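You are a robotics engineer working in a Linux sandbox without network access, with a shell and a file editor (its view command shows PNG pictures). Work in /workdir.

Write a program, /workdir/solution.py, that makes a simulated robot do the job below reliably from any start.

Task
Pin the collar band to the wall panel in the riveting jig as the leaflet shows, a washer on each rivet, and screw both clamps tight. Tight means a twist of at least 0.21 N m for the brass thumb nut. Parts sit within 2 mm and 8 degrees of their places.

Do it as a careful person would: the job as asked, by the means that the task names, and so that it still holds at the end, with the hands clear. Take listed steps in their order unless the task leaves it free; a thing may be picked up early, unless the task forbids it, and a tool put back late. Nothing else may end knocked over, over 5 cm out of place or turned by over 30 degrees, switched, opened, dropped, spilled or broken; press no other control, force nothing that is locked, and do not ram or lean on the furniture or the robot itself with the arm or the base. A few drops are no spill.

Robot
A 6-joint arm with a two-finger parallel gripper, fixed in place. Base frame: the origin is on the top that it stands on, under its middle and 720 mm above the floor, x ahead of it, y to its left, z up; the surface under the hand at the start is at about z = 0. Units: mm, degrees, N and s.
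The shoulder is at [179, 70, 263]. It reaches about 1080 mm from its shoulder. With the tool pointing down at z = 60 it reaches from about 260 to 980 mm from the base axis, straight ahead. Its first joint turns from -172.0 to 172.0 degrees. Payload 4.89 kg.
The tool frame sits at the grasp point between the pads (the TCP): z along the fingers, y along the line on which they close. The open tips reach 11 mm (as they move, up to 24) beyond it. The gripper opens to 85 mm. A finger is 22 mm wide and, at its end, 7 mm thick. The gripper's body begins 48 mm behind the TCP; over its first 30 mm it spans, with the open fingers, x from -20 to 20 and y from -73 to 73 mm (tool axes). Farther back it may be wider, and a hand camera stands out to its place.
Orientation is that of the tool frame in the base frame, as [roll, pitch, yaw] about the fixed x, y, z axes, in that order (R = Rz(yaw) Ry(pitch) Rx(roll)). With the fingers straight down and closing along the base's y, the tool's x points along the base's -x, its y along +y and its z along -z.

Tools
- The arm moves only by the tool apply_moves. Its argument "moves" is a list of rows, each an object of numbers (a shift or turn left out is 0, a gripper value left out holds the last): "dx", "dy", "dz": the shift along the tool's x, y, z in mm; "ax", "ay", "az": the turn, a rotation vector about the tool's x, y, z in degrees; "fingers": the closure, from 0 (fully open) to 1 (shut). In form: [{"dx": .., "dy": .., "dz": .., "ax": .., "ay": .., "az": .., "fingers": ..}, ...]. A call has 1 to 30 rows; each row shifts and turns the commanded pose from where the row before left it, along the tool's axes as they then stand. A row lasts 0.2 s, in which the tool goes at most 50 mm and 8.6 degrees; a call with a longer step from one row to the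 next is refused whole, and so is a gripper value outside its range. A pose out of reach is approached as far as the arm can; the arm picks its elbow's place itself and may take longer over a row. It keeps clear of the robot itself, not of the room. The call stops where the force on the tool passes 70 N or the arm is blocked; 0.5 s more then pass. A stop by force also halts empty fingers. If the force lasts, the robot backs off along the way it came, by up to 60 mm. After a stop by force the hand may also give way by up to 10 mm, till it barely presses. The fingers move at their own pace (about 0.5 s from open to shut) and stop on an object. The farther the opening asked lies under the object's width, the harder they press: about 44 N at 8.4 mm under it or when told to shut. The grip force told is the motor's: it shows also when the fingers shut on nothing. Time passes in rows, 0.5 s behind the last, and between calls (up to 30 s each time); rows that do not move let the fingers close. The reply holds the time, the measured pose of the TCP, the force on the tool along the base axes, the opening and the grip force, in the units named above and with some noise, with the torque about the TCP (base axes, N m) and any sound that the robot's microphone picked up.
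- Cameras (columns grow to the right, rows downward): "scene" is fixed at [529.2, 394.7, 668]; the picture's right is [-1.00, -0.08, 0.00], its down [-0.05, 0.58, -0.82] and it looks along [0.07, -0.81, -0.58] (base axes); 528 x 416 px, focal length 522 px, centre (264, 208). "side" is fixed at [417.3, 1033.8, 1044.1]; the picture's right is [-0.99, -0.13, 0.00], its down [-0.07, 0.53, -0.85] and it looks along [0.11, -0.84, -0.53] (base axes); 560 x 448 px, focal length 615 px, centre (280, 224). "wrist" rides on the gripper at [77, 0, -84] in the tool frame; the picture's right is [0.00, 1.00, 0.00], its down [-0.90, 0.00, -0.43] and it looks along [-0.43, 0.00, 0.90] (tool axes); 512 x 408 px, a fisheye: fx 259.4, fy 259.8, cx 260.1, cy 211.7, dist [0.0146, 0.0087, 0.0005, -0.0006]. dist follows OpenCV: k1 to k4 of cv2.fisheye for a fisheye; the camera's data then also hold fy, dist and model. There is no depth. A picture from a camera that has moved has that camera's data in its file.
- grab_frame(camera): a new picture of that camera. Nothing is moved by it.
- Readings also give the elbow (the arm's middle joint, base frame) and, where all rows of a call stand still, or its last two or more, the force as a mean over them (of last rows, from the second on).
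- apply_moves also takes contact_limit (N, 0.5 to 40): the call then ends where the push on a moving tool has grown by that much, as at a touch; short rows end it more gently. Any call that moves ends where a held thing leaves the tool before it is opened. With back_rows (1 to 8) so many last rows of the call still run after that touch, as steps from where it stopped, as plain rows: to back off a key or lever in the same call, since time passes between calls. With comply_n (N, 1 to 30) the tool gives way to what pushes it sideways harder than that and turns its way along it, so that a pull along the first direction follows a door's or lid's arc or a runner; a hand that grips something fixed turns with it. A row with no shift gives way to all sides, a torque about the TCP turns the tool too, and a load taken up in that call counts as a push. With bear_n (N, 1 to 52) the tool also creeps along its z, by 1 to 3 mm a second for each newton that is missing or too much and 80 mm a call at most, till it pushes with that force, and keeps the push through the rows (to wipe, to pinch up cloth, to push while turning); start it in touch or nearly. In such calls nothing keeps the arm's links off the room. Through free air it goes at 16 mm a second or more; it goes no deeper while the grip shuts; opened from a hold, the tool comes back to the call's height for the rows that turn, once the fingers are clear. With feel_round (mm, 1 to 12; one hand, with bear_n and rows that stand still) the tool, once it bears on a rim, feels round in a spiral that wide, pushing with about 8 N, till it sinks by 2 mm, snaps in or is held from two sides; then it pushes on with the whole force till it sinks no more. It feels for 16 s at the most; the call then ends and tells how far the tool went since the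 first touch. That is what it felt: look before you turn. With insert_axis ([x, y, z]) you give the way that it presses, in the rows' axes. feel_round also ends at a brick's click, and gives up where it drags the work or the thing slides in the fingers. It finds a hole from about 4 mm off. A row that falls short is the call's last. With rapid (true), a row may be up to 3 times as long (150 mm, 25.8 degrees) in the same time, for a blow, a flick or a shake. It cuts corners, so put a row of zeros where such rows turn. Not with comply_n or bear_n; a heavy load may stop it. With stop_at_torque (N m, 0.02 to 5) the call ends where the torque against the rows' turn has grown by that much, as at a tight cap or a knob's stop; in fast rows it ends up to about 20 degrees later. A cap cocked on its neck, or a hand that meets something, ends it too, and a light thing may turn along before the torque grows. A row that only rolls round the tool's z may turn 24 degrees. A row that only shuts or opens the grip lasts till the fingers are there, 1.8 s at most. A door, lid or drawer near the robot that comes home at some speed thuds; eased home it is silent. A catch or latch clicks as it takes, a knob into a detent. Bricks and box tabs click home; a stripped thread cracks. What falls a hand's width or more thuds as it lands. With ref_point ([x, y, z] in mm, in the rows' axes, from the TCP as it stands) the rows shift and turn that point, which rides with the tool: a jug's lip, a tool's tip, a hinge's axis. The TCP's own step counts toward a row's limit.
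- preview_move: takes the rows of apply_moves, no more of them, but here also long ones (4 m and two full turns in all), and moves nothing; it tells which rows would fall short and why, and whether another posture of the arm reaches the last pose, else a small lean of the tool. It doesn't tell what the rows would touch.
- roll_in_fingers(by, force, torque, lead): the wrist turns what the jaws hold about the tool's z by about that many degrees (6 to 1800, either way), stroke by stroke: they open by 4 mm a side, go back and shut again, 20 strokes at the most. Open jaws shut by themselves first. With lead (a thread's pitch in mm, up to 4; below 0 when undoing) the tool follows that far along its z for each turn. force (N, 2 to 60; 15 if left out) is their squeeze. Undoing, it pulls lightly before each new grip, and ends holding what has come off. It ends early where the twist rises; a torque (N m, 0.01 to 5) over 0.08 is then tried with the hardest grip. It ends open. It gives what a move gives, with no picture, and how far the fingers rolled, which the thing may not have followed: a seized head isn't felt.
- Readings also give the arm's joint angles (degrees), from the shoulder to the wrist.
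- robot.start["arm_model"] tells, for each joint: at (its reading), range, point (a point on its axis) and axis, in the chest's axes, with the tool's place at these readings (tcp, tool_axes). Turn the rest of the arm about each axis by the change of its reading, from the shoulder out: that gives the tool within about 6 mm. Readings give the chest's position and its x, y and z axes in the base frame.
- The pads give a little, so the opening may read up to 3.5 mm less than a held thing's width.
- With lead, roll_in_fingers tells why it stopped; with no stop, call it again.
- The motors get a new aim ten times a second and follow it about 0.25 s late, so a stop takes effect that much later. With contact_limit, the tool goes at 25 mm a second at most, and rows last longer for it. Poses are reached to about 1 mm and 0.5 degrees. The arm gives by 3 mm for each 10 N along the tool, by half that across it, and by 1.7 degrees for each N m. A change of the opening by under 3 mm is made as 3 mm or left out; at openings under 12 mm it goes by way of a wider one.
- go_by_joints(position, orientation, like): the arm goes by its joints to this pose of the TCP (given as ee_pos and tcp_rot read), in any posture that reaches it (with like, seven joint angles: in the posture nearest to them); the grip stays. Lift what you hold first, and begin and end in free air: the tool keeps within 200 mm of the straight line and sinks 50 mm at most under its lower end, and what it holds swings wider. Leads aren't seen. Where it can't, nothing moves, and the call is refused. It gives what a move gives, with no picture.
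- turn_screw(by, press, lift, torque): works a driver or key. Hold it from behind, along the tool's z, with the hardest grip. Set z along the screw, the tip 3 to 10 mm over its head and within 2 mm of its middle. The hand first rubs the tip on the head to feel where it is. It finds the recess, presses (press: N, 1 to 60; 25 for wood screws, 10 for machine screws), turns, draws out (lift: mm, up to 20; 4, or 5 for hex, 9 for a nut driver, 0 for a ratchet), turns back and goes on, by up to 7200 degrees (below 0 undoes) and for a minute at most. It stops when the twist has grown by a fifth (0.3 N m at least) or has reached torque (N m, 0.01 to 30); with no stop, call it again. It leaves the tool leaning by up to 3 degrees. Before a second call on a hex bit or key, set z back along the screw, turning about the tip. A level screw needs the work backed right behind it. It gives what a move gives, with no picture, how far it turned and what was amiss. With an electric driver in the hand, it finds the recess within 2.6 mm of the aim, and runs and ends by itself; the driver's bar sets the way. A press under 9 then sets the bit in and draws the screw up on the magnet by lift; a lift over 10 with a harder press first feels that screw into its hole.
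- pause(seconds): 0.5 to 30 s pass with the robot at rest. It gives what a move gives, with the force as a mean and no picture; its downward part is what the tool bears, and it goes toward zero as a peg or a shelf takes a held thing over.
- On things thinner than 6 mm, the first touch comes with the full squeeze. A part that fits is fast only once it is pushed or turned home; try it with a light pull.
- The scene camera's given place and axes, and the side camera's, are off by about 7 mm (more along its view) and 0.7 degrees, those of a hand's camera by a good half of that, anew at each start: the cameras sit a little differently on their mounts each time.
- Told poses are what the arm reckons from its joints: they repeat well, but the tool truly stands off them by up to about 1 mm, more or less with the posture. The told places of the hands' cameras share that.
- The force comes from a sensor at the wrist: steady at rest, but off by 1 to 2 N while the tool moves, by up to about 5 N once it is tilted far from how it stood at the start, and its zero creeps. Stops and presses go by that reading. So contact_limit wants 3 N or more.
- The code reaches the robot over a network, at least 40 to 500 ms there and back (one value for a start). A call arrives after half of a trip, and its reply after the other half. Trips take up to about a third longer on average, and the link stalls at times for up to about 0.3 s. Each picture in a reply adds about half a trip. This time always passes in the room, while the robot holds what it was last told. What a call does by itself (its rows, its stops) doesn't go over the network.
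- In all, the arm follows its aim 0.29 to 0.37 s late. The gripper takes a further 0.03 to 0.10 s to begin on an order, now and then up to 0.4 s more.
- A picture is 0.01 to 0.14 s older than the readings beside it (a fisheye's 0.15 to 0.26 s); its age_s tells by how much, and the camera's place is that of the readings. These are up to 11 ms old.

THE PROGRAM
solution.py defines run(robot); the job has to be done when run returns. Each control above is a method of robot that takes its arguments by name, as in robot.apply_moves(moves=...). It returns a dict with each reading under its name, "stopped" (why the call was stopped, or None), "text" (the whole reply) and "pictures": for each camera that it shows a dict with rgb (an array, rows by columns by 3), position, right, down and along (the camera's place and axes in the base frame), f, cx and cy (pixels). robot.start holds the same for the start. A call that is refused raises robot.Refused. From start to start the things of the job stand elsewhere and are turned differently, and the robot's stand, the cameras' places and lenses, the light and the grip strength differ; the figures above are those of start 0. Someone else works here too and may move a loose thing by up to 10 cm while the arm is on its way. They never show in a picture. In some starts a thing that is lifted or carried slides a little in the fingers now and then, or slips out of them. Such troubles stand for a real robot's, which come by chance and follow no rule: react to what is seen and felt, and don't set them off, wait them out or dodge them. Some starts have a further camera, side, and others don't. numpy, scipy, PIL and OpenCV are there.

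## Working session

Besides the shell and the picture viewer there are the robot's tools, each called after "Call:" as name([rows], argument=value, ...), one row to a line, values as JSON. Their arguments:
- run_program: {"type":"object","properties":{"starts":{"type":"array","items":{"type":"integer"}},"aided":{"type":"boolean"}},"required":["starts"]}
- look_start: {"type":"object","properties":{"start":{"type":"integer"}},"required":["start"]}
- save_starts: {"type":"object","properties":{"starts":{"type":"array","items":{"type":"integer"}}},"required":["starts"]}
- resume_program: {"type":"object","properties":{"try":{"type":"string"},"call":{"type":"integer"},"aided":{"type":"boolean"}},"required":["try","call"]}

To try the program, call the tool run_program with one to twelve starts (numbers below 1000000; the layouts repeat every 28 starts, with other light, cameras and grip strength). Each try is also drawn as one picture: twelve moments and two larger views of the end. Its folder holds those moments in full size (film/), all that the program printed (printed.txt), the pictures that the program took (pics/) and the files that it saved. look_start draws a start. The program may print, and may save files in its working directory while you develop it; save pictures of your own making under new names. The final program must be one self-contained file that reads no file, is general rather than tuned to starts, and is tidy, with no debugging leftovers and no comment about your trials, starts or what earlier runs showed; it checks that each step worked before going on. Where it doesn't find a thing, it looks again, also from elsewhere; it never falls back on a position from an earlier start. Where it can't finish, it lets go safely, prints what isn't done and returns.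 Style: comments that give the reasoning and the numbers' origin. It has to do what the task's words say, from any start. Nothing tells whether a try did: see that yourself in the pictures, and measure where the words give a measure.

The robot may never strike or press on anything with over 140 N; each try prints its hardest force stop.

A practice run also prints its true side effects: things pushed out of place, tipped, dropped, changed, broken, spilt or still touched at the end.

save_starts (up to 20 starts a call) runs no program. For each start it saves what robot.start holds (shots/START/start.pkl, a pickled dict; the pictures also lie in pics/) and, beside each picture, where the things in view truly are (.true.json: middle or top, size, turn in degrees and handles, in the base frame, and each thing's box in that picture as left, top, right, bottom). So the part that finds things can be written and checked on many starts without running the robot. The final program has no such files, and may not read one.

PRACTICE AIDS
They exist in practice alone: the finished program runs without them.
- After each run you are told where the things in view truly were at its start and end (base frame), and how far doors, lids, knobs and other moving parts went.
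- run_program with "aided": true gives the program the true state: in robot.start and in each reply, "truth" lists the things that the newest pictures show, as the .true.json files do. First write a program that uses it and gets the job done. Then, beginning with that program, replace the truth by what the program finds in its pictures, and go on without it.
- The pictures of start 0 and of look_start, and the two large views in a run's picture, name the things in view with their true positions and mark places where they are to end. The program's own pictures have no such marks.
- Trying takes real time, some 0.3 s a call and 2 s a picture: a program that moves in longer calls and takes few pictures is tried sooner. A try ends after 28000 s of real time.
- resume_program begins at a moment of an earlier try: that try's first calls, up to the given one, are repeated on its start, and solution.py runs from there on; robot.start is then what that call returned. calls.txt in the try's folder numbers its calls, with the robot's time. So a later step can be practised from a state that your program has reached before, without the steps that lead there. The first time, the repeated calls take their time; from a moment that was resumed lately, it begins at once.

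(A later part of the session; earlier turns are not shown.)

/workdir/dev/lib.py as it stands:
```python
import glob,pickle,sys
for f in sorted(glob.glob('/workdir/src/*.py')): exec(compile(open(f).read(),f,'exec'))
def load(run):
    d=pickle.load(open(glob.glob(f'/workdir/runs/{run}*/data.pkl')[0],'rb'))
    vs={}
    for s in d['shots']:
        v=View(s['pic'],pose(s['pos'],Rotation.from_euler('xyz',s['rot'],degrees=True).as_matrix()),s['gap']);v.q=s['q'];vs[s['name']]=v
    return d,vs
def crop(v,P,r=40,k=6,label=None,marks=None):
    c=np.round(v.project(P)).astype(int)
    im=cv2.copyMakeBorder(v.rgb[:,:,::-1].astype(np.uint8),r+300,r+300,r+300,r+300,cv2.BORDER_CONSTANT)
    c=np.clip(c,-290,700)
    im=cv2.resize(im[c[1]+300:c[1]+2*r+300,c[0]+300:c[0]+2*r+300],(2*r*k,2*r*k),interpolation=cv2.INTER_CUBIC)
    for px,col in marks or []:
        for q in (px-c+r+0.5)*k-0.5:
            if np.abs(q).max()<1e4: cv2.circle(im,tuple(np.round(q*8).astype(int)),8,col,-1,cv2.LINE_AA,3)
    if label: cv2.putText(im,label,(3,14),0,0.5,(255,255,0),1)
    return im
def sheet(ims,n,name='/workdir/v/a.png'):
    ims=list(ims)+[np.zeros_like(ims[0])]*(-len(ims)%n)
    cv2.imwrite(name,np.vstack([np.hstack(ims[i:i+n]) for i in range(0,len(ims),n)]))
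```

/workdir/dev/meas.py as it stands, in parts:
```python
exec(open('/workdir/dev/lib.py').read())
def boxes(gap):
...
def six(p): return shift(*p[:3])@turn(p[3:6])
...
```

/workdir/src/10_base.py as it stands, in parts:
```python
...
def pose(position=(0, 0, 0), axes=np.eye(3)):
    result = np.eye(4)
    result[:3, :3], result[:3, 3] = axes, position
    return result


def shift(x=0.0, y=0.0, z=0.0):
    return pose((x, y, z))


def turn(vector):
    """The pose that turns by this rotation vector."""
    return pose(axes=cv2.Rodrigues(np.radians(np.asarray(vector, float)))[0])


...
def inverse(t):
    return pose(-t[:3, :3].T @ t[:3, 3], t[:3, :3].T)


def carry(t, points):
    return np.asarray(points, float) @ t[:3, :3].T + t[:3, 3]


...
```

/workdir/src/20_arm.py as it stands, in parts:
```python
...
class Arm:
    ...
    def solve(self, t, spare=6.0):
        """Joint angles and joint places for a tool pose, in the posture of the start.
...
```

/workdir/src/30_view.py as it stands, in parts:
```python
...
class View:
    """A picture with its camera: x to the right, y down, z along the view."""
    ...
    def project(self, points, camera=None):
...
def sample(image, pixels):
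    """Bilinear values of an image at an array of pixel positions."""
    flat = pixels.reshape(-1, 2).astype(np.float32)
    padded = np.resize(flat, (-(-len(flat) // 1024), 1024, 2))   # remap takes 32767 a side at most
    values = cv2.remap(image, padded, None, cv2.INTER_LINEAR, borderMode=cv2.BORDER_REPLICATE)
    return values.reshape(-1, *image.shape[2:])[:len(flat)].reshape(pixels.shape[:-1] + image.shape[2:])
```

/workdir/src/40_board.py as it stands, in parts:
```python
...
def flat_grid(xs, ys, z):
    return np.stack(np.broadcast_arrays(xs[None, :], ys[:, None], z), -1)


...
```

View /workdir/start0/pics/000_scene.png

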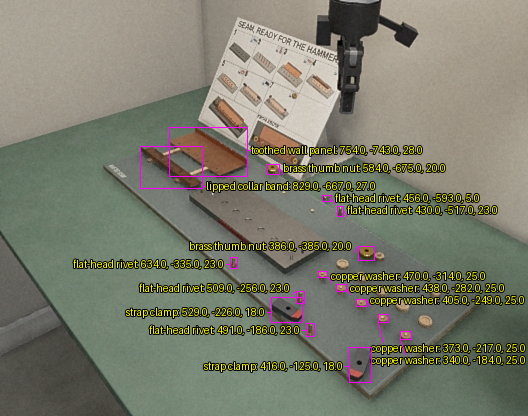

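```bash
cd /workdir && ls v pics runs/008_start24 | head -80 && cat shots/0/pics/000_scene.true.json | python3 -c "
import json,sys
d=json.load(sys.stdin)
for t in (d if isinstance(d,list) else d.get('things',d)): print(t)
" | cut -c1-420
```

```text
pics:

runs/008_start24:
calls.txt
data.pkl
film
film.png
pics
printed.txt
solution.py

v:
a.png
b.png
{'name': 'toothed wall panel', 'centre': [754.0, -743.0, 28.0], 'size': [220.0, 83.0, 16.0], 'yaw': 135.0, 'tilt': 0, 'foot_top_z': [20.0, 37.0], 'box': [169, 127, 247, 176]}
{'name': 'lipped collar band', 'centre': [829.0, -667.0, 27.0], 'size': [220.0, 34.0, 14.0], 'yaw': 135.0, 'tilt': 0, 'foot_top_z': [20.0, 34.0], 'box': [140, 146, 202, 188]}
{'name': 'flat-head rivet', 'centre': [509.0, -256.0, 23.0], 'size': [12.0, 12.0, 21.0], 'yaw': 154.0, 'tilt': 0, 'foot_top_z': [12.0, 33.0], 'box': [296, 291, 304, 303]}
{'name': 'copper washer', 'centre': [470.0, -314.0, 25.0], 'size': [17.0, 17.0, 2.0], 'yaw': 135.0, 'tilt': 0, 'foot_top_z': [24.0, 26.0], 'box': [318, 271, 327, 277]}
{'name': 'flat-head rivet', 'centre': [456.0, -593.0, 5.0], 'size': [12.0, 12.0, 21.0], 'yaw': 166.0, 'tilt': 100, 'foot_top_z': [-5.0, 14.0], 'box': [322, 195, 331, 201]}
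{'name': 'copper washer', 'centre': [438.0, -282.0, 25.0], 'size': [17.0, 17.0, 2.0], 'yaw': 135.0, 'tilt': 0, 'foot_top_z': [24.0, 26.0], 'box': [336, 284, 346, 291]}
{'name': 'flat-head rivet', 'centre': [634.0, -335.0, 23.0], 'size': [12.0, 12.0, 21.0], 'yaw': -86.0, 'tilt': 0, 'foot_top_z': [12.0, 33.0], 'box': [230, 257, 237, 268]}
{'name': 'copper washer', 'centre': [405.0, -249.0, 25.0], 'size': [17.0, 17.0, 2.0], 'yaw': 135.0, 'tilt': 0, 'foot_top_z': [24.0, 26.0], 'box': [356, 299, 366, 306]}
{'name': 'flat-head rivet', 'centre': [430.0, -517.0, 23.0], 'size': [12.0, 12.0, 21.0], 'yaw': 1.0, 'tilt': 0, 'foot_top_z': [12.0, 33.0], 'box': [337, 206, 343, 216]}
{'name': 'copper washer', 'centre': [373.0, -217.0, 25.0], 'size': [17.0, 17.0, 2.0], 'yaw': 135.0, 'tilt': 0, 'foot_top_z': [24.0, 26.0], 'box': [378, 314, 388, 322]}
{'name': 'flat-head rivet', 'centre': [491.0, -186.0, 23.0], 'size': [12.0, 12.0, 21.0], 'yaw': 148.0, 'tilt': 0, 'foot_top_z': [12.0, 33.0], 'box': [306, 323, 314, 336]}
{'name': 'copper washer', 'centre': [340.0, -184.0, 25.0], 'size': [17.0, 17.0, 2.0], 'yaw': 135.0, 'tilt': 0, 'foot_top_z': [24.0, 26.0], 'box': [400, 331, 411, 339]}
{'name': 'strap clamp', 'centre': [529.0, -226.0, 18.0], 'size': [52.0, 22.0, 14.0], 'yaw': -34.0, 'tilt': 3, 'foot_top_z': [10.0, 26.0], 'box': [271, 297, 302, 322]}
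{'name': 'strap clamp', 'centre': [416.0, -125.0, 18.0], 'size': [52.0, 22.0, 14.0], 'yaw': -111.0, 'tilt': 3, 'foot_top_z': [10.0, 26.0], 'box': [349, 347, 371, 382]}
{'name': 'brass thumb nut', 'centre': [386.0, -385.0, 20.0], 'size': [28.0, 28.0, 15.0], 'yaw': -38.0, 'tilt': 0, 'foot_top_z': [12.0, 27.0], 'box': [358, 246, 374, 260]}
{'name': 'brass thumb nut', 'centre': [584.0, -675.0, 20.0], 'size': [28.0, 28.0, 15.0], 'yaw': 26.0, 'tilt': 0, 'foot_top_z': [12.0, 27.0], 'box': [267, 164, 279, 174]}
```

```bash
cd /workdir && python3 -c "
import pickle
d=pickle.load(open('shots/0/start.pkl','rb'))
print({k:(v if k not in ('pictures','text') else '...') for k,v in d.items()})
print(d['text'][:1500])
print({k:(v if k!='rgb' else v.shape) for k,v in d['pictures']['wrist'].items()})
"; cat runs/008_start24/calls.txt | head -8
```

```text
{'stopped': None, 'text': '...', 'time': 0.0, 'ee_pos': [454.7, -410.3, 327.4], 'tcp_rot': [180.0, 0.0, -179.8], 'contact_force': [0.0, 0.0, 0.0], 'torque': [0.0, 0.0, 0.0], 'finger_gap': 85.2, 'grasp_force': 0.0, 'joint angles': [-59.7, 10.5, 0.0, 96.0, 106.5, 90.0, -59.9], 'elbow': [104.9, -63.1, 681.0], 'chest position': [-0.0, -0.1, 263.1], 'chest axes': [[1.0, 0.0004, 0.0], [-0.0004, 1.0, 0.0], [0.0, 0.0, 1.0]], 'pictures': '...', 'arm_model': {'at': [-59.74, 10.5, 0.0, 95.99, 106.51, 90.02, -59.94], 'range': [[-170.0, 170.0], [-95.0, 112.0], [0.0, 0.0], [2.0, 164.0], [-66.0, 273.0], [-170.0, 170.0], [-175.0, 175.0]], 'point': [[60.0, 0.0, 0.0], [179.2, 69.5, 0.0], [179.2, 69.5, 0.0], [105.1, -63.3, 417.9], [294.5, -388.0, 306.7], [404.2, -324.0, 306.7], [454.6, -410.4, 206.7]], 'axis': [[0.0, 0.0, 1.0], [0.8637, 0.504, 0.0], [0.0, 0.0, 0.0], [0.8637, 0.504, 0.0], [-0.8637, -0.504, 0.0], [-0.504, 0.8637, -0.0005], [-0.0001, -0.0006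, -1.0]], 'slides': [False, False, False, False, False, False, False], 'tcp': [454.6, -410.5, 64.7], 'tool_axes': [[-1.0, -0.0035, 0.0001], [-0.0035, 1.0, -0.0006], [-0.0001, -0.0006, -1.0]]}}
time: 0.0
ee_pos: [454.7, -410.3, 327.4]
tcp_rot: [180.0, 0.0, -179.8]
contact_force: [0.0, 0.0, 0.0]
torque: [0.0, 0.0, 0.0]
finger_gap: 85.2
grasp_force: 0.0
joint angles: [-59.7, 10.5, 0.0, 96.0, 106.5, 90.0, -59.9]
elbow: [104.9, -63.1, 681.0]
chest position: [-0.0, -0.1, 263.1]
chest axes: [[1.0, 0.0004, 0.0], [-0.0004, 1.0, 0.0], [0.0, 0.0, 1.0]]
{'position': array([ 377.3, -410.6,  411.9]), 'right': array([-3.7e-03,  1.0e+00,  1.0e-04]), 'down': array([0.9031, 0.0033, 0.4294]), 'along': array([ 0.4294,  0.0017, -0.9031]), 'f': 259.4, 'cx': 260.1, 'cy': 211.7, 'fy': 259.8, 'dist': array([ 0.0146,  0.0087,  0.0005, -0.0006]), 'model': 'fisheye', 'age_s': 0.181, 'rgb': (408, 512, 3)}
1 1.2 s apply_moves
2 2.4 s apply_moves
3 4.7 s apply_moves
4 4.8 s grab_frame
5 8.4 s apply_moves
6 8.6 s grab_frame
7 15.5 s apply_moves
8 17.5 s apply_moves
```

```bash
cd /workdir && for d in runs/*; do echo $d $(ls $d/pics 2>/dev/null | wc -l); done; ls runs/004_start9/pics | head -30; python3 -c "
import cv2,glob,numpy as np
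fs=sorted(glob.glob('runs/004_start9/pics/*wrist.png'))[:12]
ims=[cv2.resize(cv2.imread(f),(384,306)) for f in fs]
ims+= [ims[0]*0]*(-len(ims)%4)
cv2.imwrite('v/a.png',np.vstack([np.hstack(ims[i:i+4]) for i in range(0,len(ims),4)]))
"
```

```text
runs/003_start3 6
runs/004_start9 42
runs/005_start37 6
runs/006_start37 6
runs/007_start24 8
runs/008_start24 124
000_scene.json
000_scene.png
000_side.json
000_side.png
000_wrist.json
000_wrist.png
005_wrist.json
005_wrist.png
007_wrist.json
007_wrist.png
010_wrist.json
010_wrist.png
012_wrist.json
012_wrist.png
014_wrist.json
014_wrist.png
017_wrist.json
017_wrist.png
019_wrist.json
019_wrist.png
022_wrist.json
022_wrist.png
024_wrist.json
024_wrist.png
026_wrist.json
026_wrist.png
030_wrist.json
030_wrist.png
033_wrist.json
033_wrist.png
```

View /workdir/v/a.png

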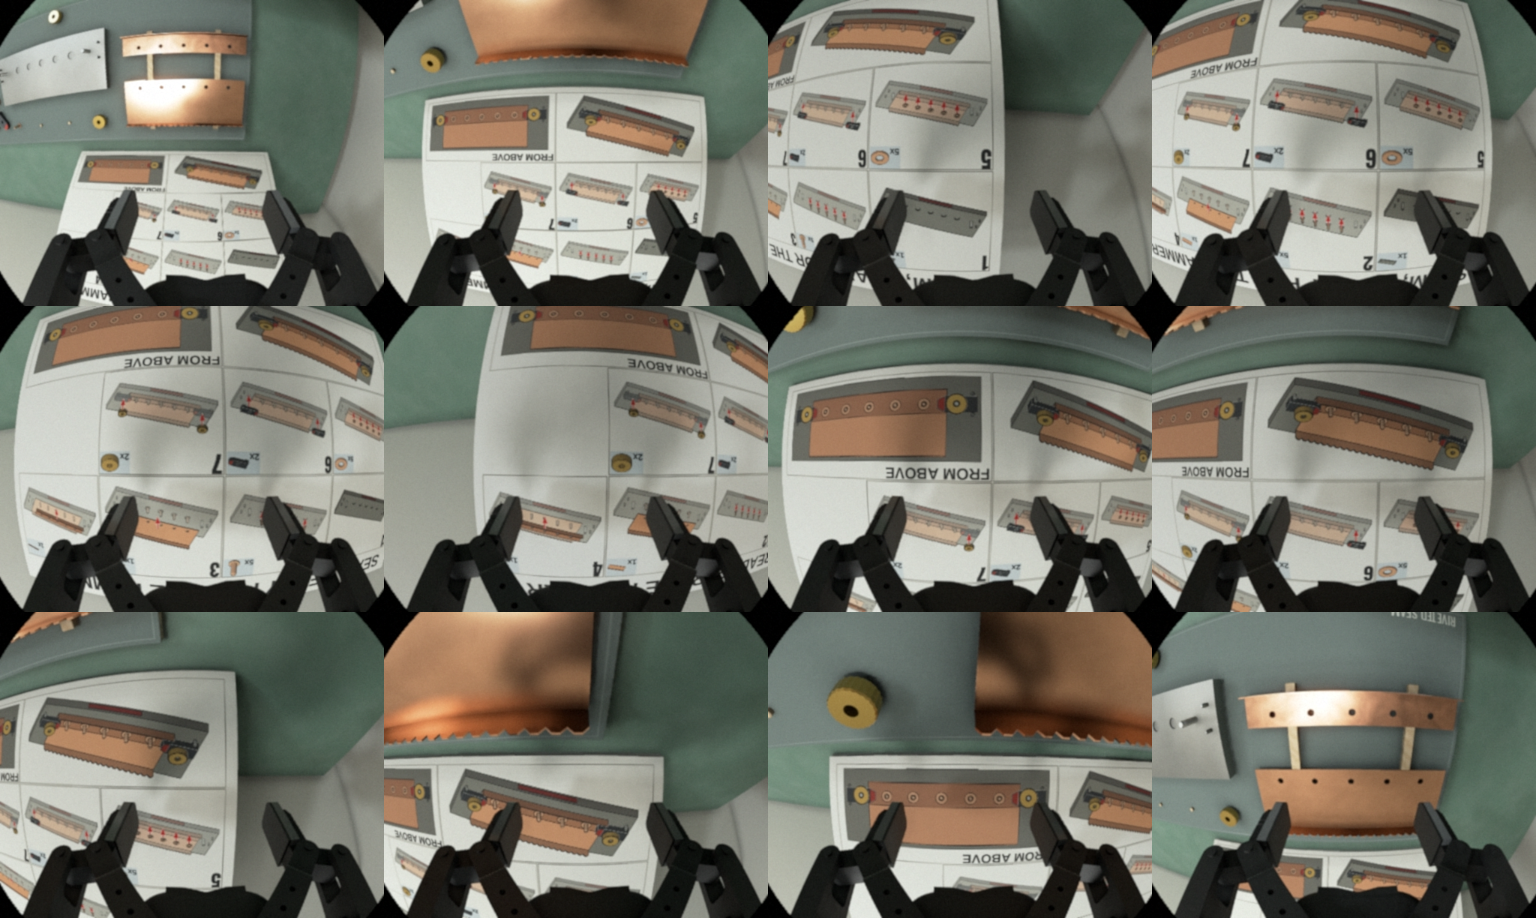

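```bash
cd /workdir && cat > tmp.py <<'E'
exec(open('dev/lib.py').read())
import json
ims=[]
for n in range(28):
    d=pickle.load(open(f'shots/{n}/start.pkl','rb'))
    tr=json.load(open(f'shots/{n}/pics/000_scene.true.json'))
    tr=tr if isinstance(tr,list) else tr['things']
    p=[t for t in tr if 'panel' in t['name']]
    print(n,p[0]['centre'][:2] if p else None,p[0]['yaw'] if p else None,list(d['pictures']),np.round(d['ee_pos']),end=' | ')
    if p and p[0]['yaw']==-90:
        for c in ('scene','side'):
            if c in d['pictures']:
                v=View(d['pictures'][c]); im=cv2.resize(v.rgb[:,:,::-1].astype(np.uint8),(560,448))
                cv2.putText(im,f'{n} {c}',(3,14),0,.5,(255,255,0),1); ims.append(im)
sheet(ims[:6],3)
E
python3 tmp.py
```

```text
0 [754.0, -743.0] 135.0 ['scene', 'wrist', 'side'] [ 455. -410.  327.] | 1 [754.0, -743.0] 135.0 ['scene', 'wrist', 'side'] [440. -32. 358.] | 2 [1058.0, -293.0] -180.0 ['scene', 'wrist', 'side'] [495. -69. 333.] | 3 [393.0, -142.0] -90.0 ['scene', 'wrist', 'side'] [ 547. -164.  318.] | 4 [1058.0, -193.0] 180.0 ['scene', 'wrist', 'side'] [563. 242. 293.] | 5 [1058.0, -143.0] 180.0 ['scene', 'wrist', 'side'] [ 491. -359.  332.] | 6 [1058.0, -193.0] 180.0 ['scene', 'wrist', 'side'] [505.  64. 324.] | 7 [1058.0, -143.0] 180.0 ['scene', 'wrist', 'side'] [474. 232. 354.] | 8 [754.0, -743.0] 135.0 ['scene', 'wrist', 'side'] [ 542. -164.  352.] | 9 [393.0, -142.0] -90.0 ['scene', 'wrist', 'side'] [ 416. -117.  287.] | 10 [1058.0, -293.0] 180.0 ['scene', 'wrist', 'side'] [ 502. -173.  344.] | 11 [1058.0, -93.0] 180.0 ['scene', 'wrist', 'side'] [ 377. -288.  280.] | 12 [393.0, -142.0] -90.0 ['scene', 'wrist', 'side'] [ 358. -467.  302.] | 13 [753.0, -743.0] 135.0 ['scene', 'wrist', 'side'] [ 411. -253.  282.] |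 14 [683.0, -813.0] 135.0 ['scene', 'wrist', 'side'] [448. -99. 334.] | 15 [1058.0, -193.0] 180.0 ['scene', 'wrist', 'side'] [ 460. -153.  308.] | 16 [393.0, -142.0] -90.0 ['scene', 'wrist', 'side'] [  -9. -506.  309.] | 17 [1058.0, -193.0] 180.0 ['scene', 'wrist', 'side'] [ 561. -105.  264.] | 18 [754.0, -743.0] 135.0 ['scene', 'wrist', 'side'] [ 571. -132.  283.] | 19 [1058.0, -293.0] -180.0 ['scene', 'wrist', 'side'] [517. 120. 339.] | 20 [393.0, -142.0] -90.0 ['scene', 'wrist', 'side'] [  85. -518.  321.] | 21 [1058.0, -293.0] 180.0 ['scene', 'wrist', 'side'] [ 376. -220.  292.] | 22 [393.0, -142.0] -90.0 ['scene', 'wrist', 'side'] [ 412. -387.  299.] | 23 [1058.0, -293.0] 180.0 ['scene', 'wrist', 'side'] [ 573. -176.  289.] | 24 [393.0, -142.0] -90.0 ['scene', 'wrist', 'side'] [ 363. -491.  283.] | 25 [754.0, -743.0] 135.0 ['scene', 'wrist', 'side'] [ 309. -333.  319.] | 26 [754.0, -743.0] 135.0 ['scene', 'wrist', 'side'] [ 450. -188.  299.] | 27 [754.0, -743.0] 135.0 ['scene', 'wrist', 'side'] [450. -56. 275.] | 
```

View /workdir/v/a.png

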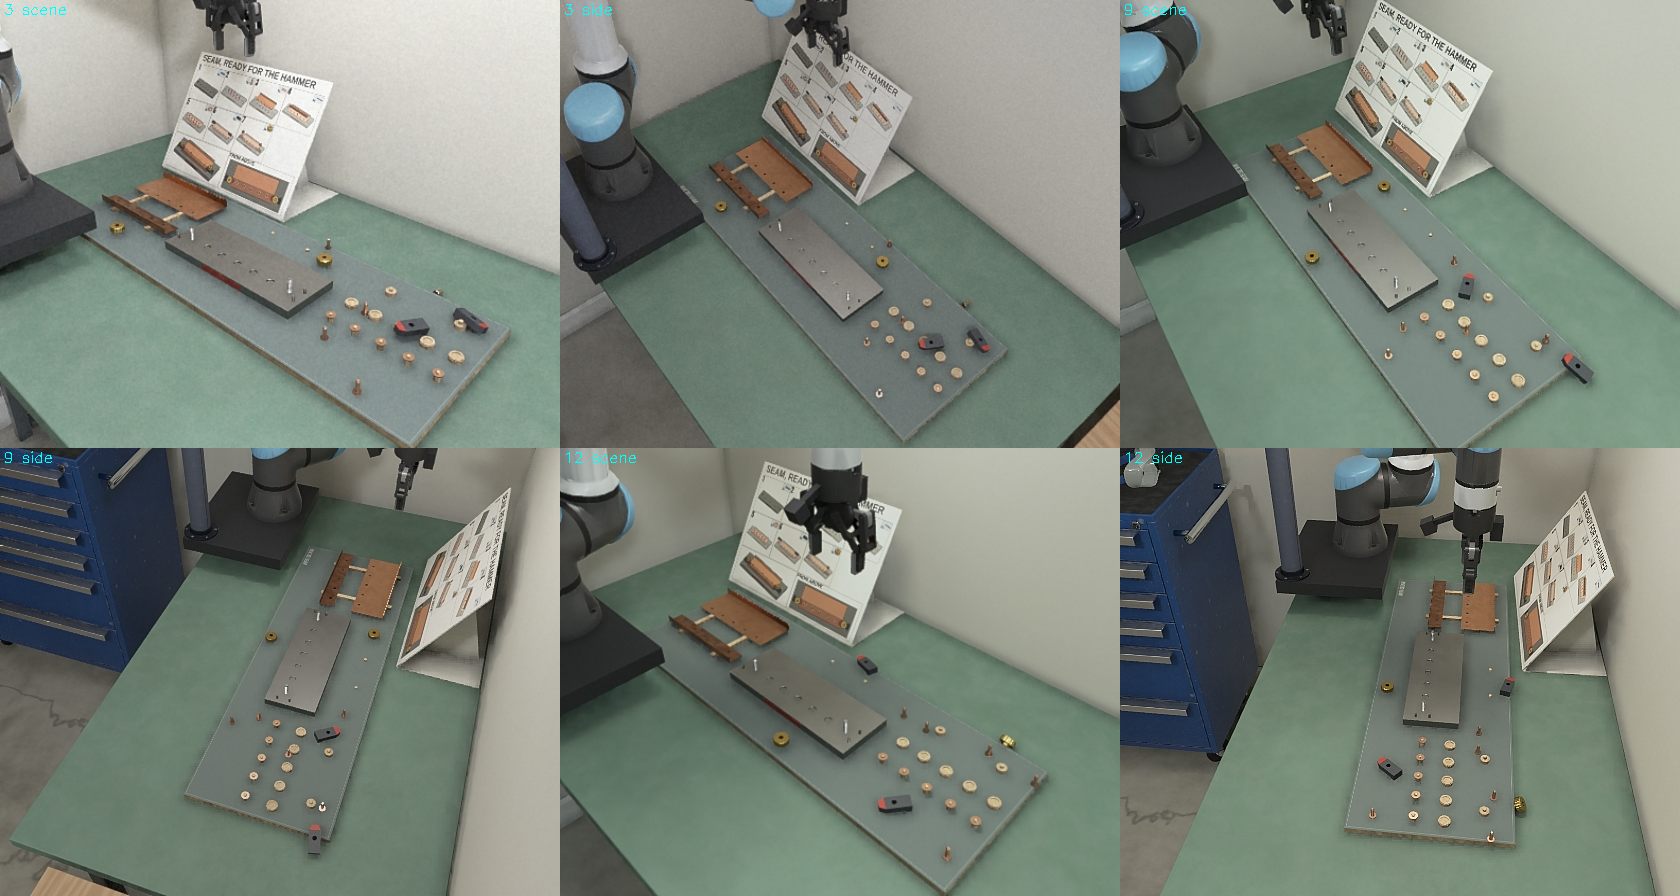

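```bash
cd /workdir && cat > tmp.py <<'E'
exec(open('dev/lib.py').read())
np.set_printoptions(suppress=True,precision=0)
def V(n,c): return View(pickle.load(open(f'shots/{n}/start.pkl','rb'))['pictures'][c])
def ray(v,p):
    h,w=v.rgb.shape[:2]; return v.camera[:3,3],v.ray([p[0]*w/560,p[1]*h/448])
def tri(rs):
    A=sum(np.eye(3)-np.outer(d,d) for o,d in rs);b=sum((np.eye(3)-np.outer(d,d))@o for o,d in rs);return np.linalg.solve(A,b)
print(tri([ray(V(9,'scene'),(129,181)),ray(V(9,'side'),(283,111)),ray(V(12,'side'),(263,142)),ray(V(12,'scene'),(103,204)),ray(V(3,'side'),(143,220))]))
print(tri([ray(V(9,'side'),(185,92)),ray(V(12,'side'),(157,140)),ray(V(3,'side'),(24,266))]))
print(tri([ray(V(9,'side'),(320,39)),ray(V(12,'side'),(278,72)),ray(V(3,'side'),(58,143))]))
print('mast',tri([ray(V(9,'side'),(201,82)),ray(V(12,'side'),(173,125)),ray(V(3,'side'),(33,258))]))
# wall / bench back edge in board frame
B=shift(393,-142)@turn(Z*-90)@shift(297,-107.7)
for n,ps in((9,[(446,440),(478,250)]),(12,[(540,400),(492,200),(90,440),(170,170)])):
  for p in ps:
    o,d=ray(V(n,'side'),p);print(n,carry(inverse(B),o-d*o[2]/d[2]))
E
python3 tmp.py
cat > tmp.py <<'E'
exec(open('dev/lib.py').read())
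import json
ims=[]
for n,c in((12,'side'),(12,'scene'),(9,'side'),(0,'scene'),(20,'side'),(16,'side'),(22,'scene'),(24,'side')):
    d=pickle.load(open(f'shots/{n}/start.pkl','rb'));v=View(d['pictures'][c])
    T=pose(d['ee_pos'],Rotation.from_euler('xyz',d['tcp_rot'],degrees=True).as_matrix())
    P=np.array([[x,0,z] for x in range(-100,101,20) for z in range(-160,21,20)])
    ims.append(crop(v,carry(T,[0,0,-70]),70,3,f'{n}{c}',[(v.project(carry(T,P)),(0,255,255))]))
sheet(ims,4)
E
python3 tmp.py
```

```text
[ 151. -215.   94.]
[-132. -172.   65.]
[130. 177.  69.]
mast [ -97. -159.   90.]
9 [437. 402.   0.]
9 [-24. 403.   0.]
12 [398. 434.   0.]
12 [-170.  431.    0.]
12 [ 565. -314.    0.]
12 [-199. -380.    0.]
```

View /workdir/v/a.png

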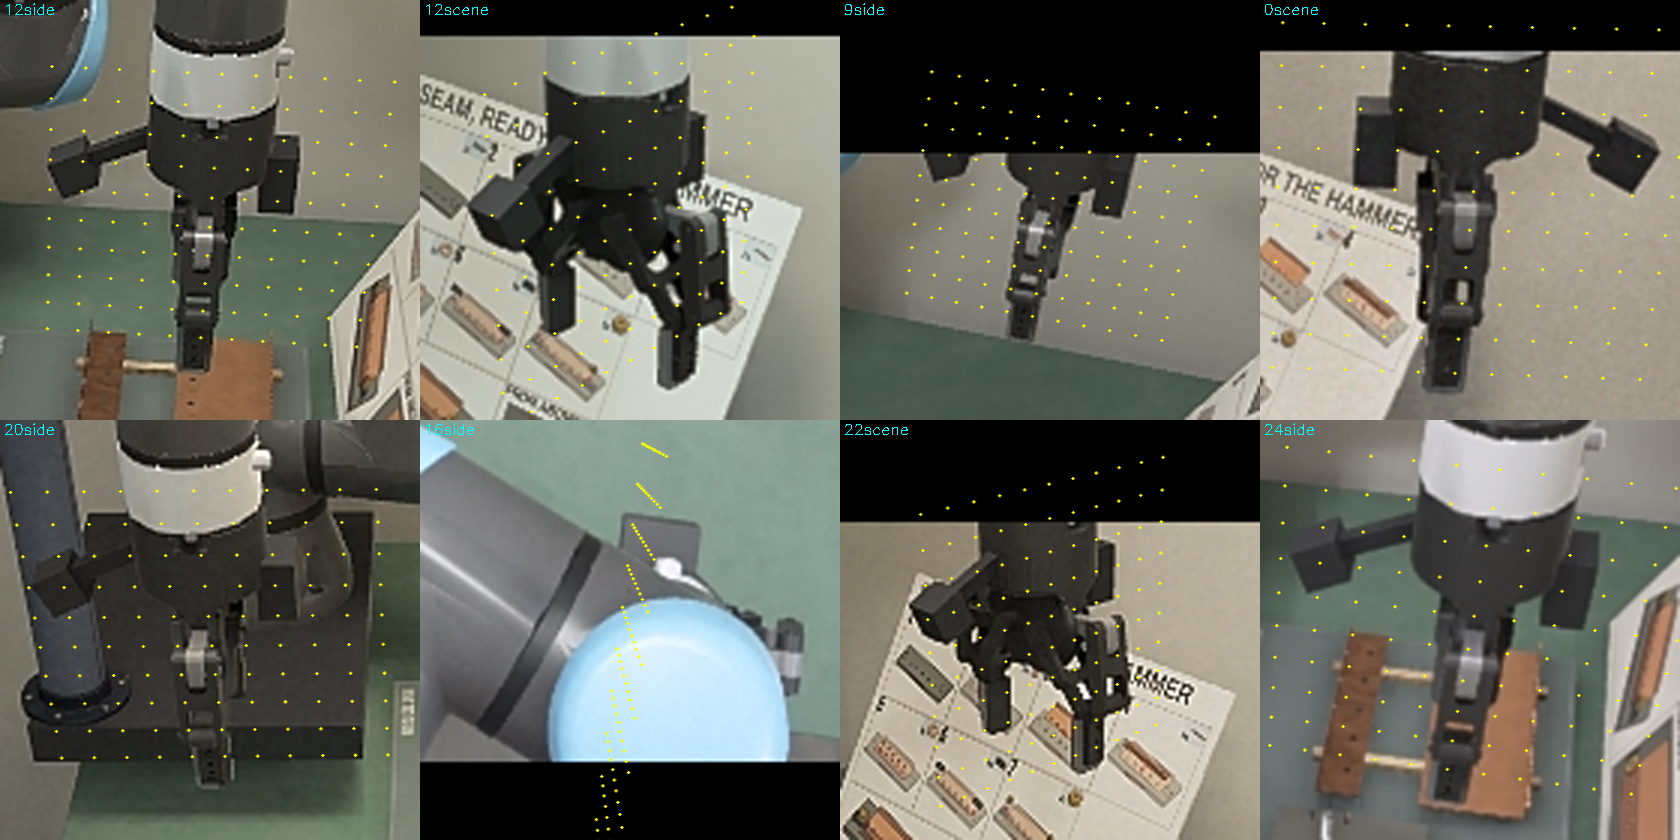

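```bash
cd /workdir && cat > tmp.py <<'E'
exec(open('dev/lib.py').read())
import json
ims=[]
for n in (3,9,12,16,20,22,24,1,7,27,2,11):
    d=pickle.load(open(f'shots/{n}/start.pkl','rb'));v=View(d['pictures']['side'])
    xs=np.arange(-300,300,1.5);G=flat_grid(xs,xs[::-1],100.)
    px=v.project(G);im=(255*(sample(v.rgb,px)/255)**.6*(sample(v.open,px)>.5)[...,None])[...,::-1].astype(np.uint8).copy()
    for x in range(-250,300,50):
        for y in range(-250,300,50): cv2.circle(im,(int((x+300)/1.5),int((298.5-y)/1.5)),2 if x==0 or y==0 else 1,(0,255,255),-1)
    cv2.putText(im,str(n),(3,14),0,.5,(255,255,0),1);ims.append(im)
sheet(ims,4)
E
python3 tmp.py
```

```text
(no output)
```

View /workdir/v/a.png

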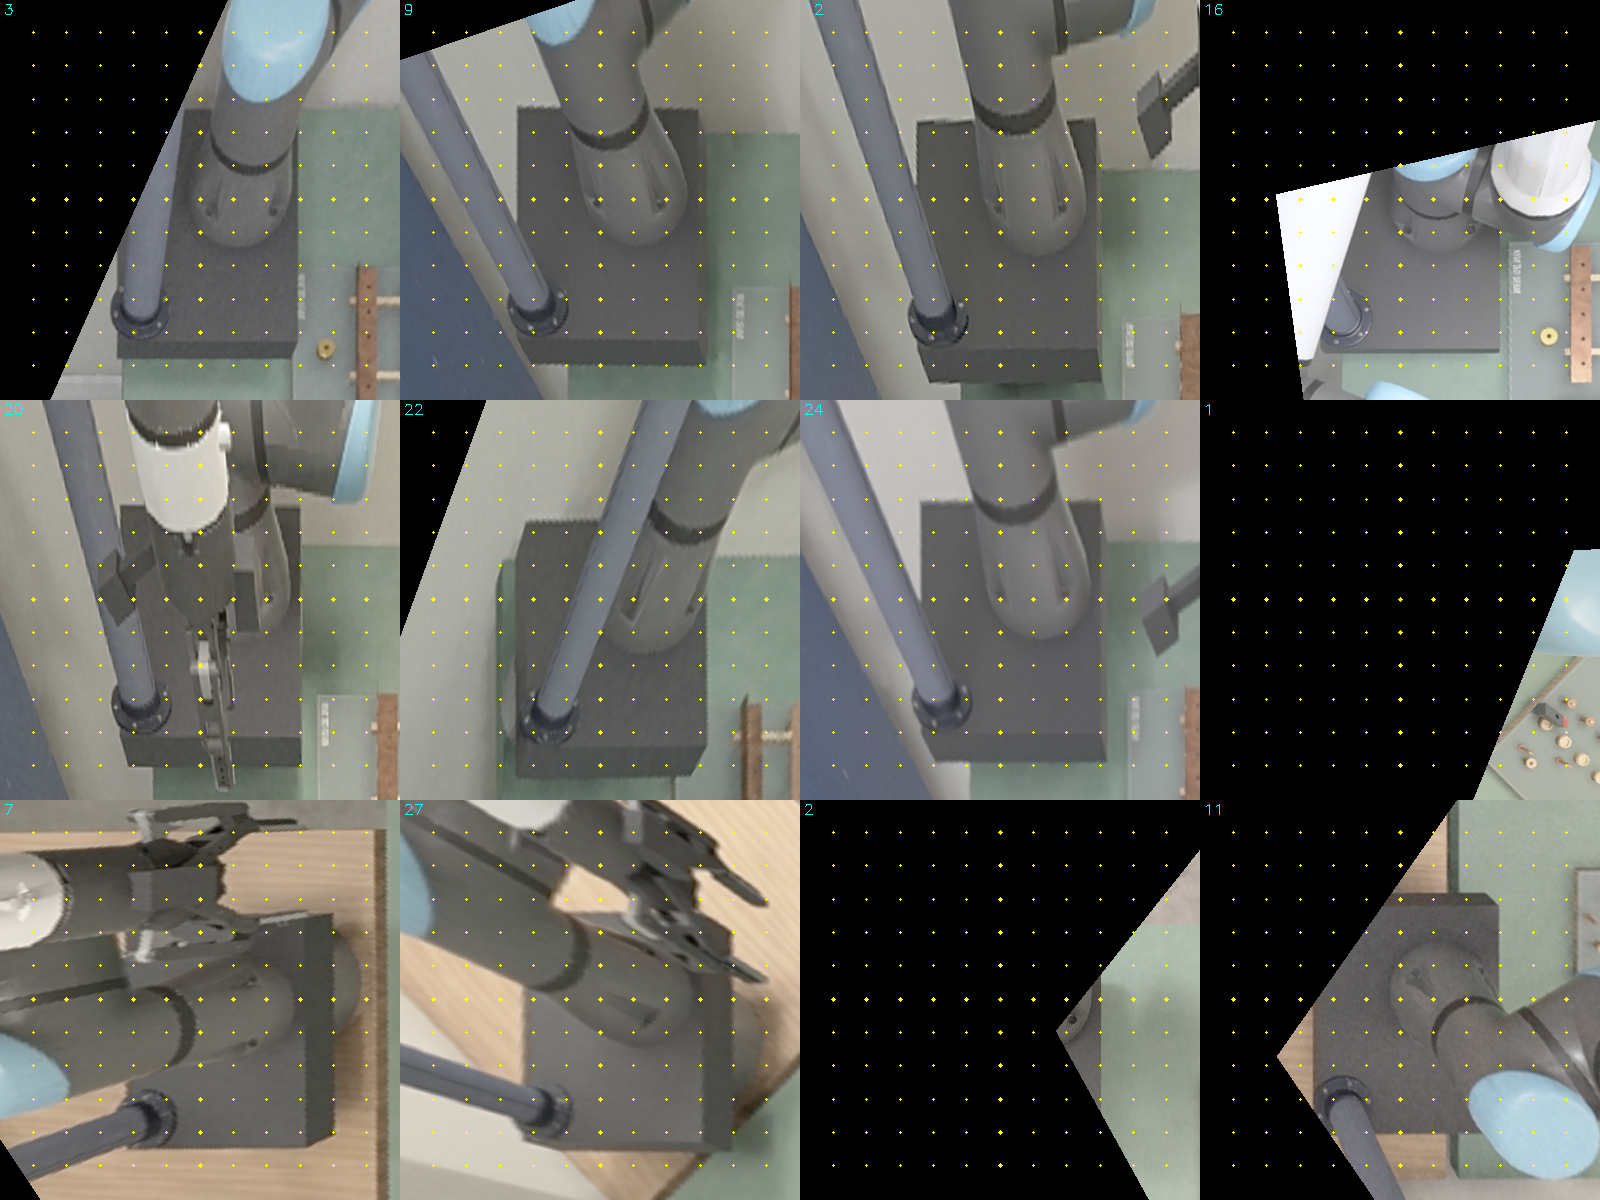

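```bash
cd /workdir && cat > tmp.py <<'E'
exec(open('dev/meas.py').read())
d,vs=load('008')
x=pickle.load(open('dev/cal008.pkl','rb'));print(x if not isinstance(x,dict) else x.keys())
x=x if not isinstance(x,dict) else x['x']
v=vs['jig0'];v.camera=v.told@six(x[:6])
ims=[]
for xx in (11,14,19):
    ys=np.arange(20,90,.15);zs=np.arange(25,-60,-.15)
    G=np.stack(np.broadcast_arrays(xx,ys[None,:],zs[:,None]),-1).astype(float)
    im=(255*(sample(v.rgb,v.project(carry(v.hand,G)))/255)**.45)[...,::-1].astype(np.uint8).copy()
    for y in np.arange(22.6,90,5):
        for z in np.arange(21,-60,-5): cv2.circle(im,(int((y-20)/.15),int((25-z)/.15)),2 if abs(y-42.6)<.1 or z==11 else 1,(0,255,255),-1)
    ims.append(im)
sheet(ims,3)
E
python3 tmp.py
```

```text
[ -0.39720258   2.24887857  -7.23184405  -0.15303906  -0.12638271  -0.18178134   8.30662035  -4.46599826   0.07282169  -0.         154.80621405  74.77943312
  30.16972618  -0.12384062  -0.32393519   0.11476271  -0.33694417  -0.00017028   0.31201482   0.01308563  -0.3439749    0.00890905  -0.27333798  -0.04638461
  -0.16753585  -0.11866102  -2.27305647   0.32873655   0.08594541  -0.18961157   0.23581403   0.00073714  -0.77530424  -0.34164116  -0.01722688  -0.39668942
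  -0.225569    -0.16802837  -0.00589031   0.45423285   0.02488579   0.25344665   0.00231328  -0.16913412  -0.12982993   0.25061989   0.11511208   0.17310574
  -0.4379591   -0.14273271   0.11899927  -0.1639666   -0.22394504   0.18004794   0.29714514  -0.18927248   0.13036545   0.17961953   0.31272072  -0.0631151
   0.82058182   0.1473799    0.28628348  -0.29422814   0.78772593  -0.02741531  -0.58964044   0.03287164   0.47774748   0.13914032   0.21096048   0.34321055
  -0.1952581   -0.0138852   -0.32510461  -0.04435      0.26711339   0.17410053  -0.22472034   0.19896382   0.31522445  -0.17467873]
```

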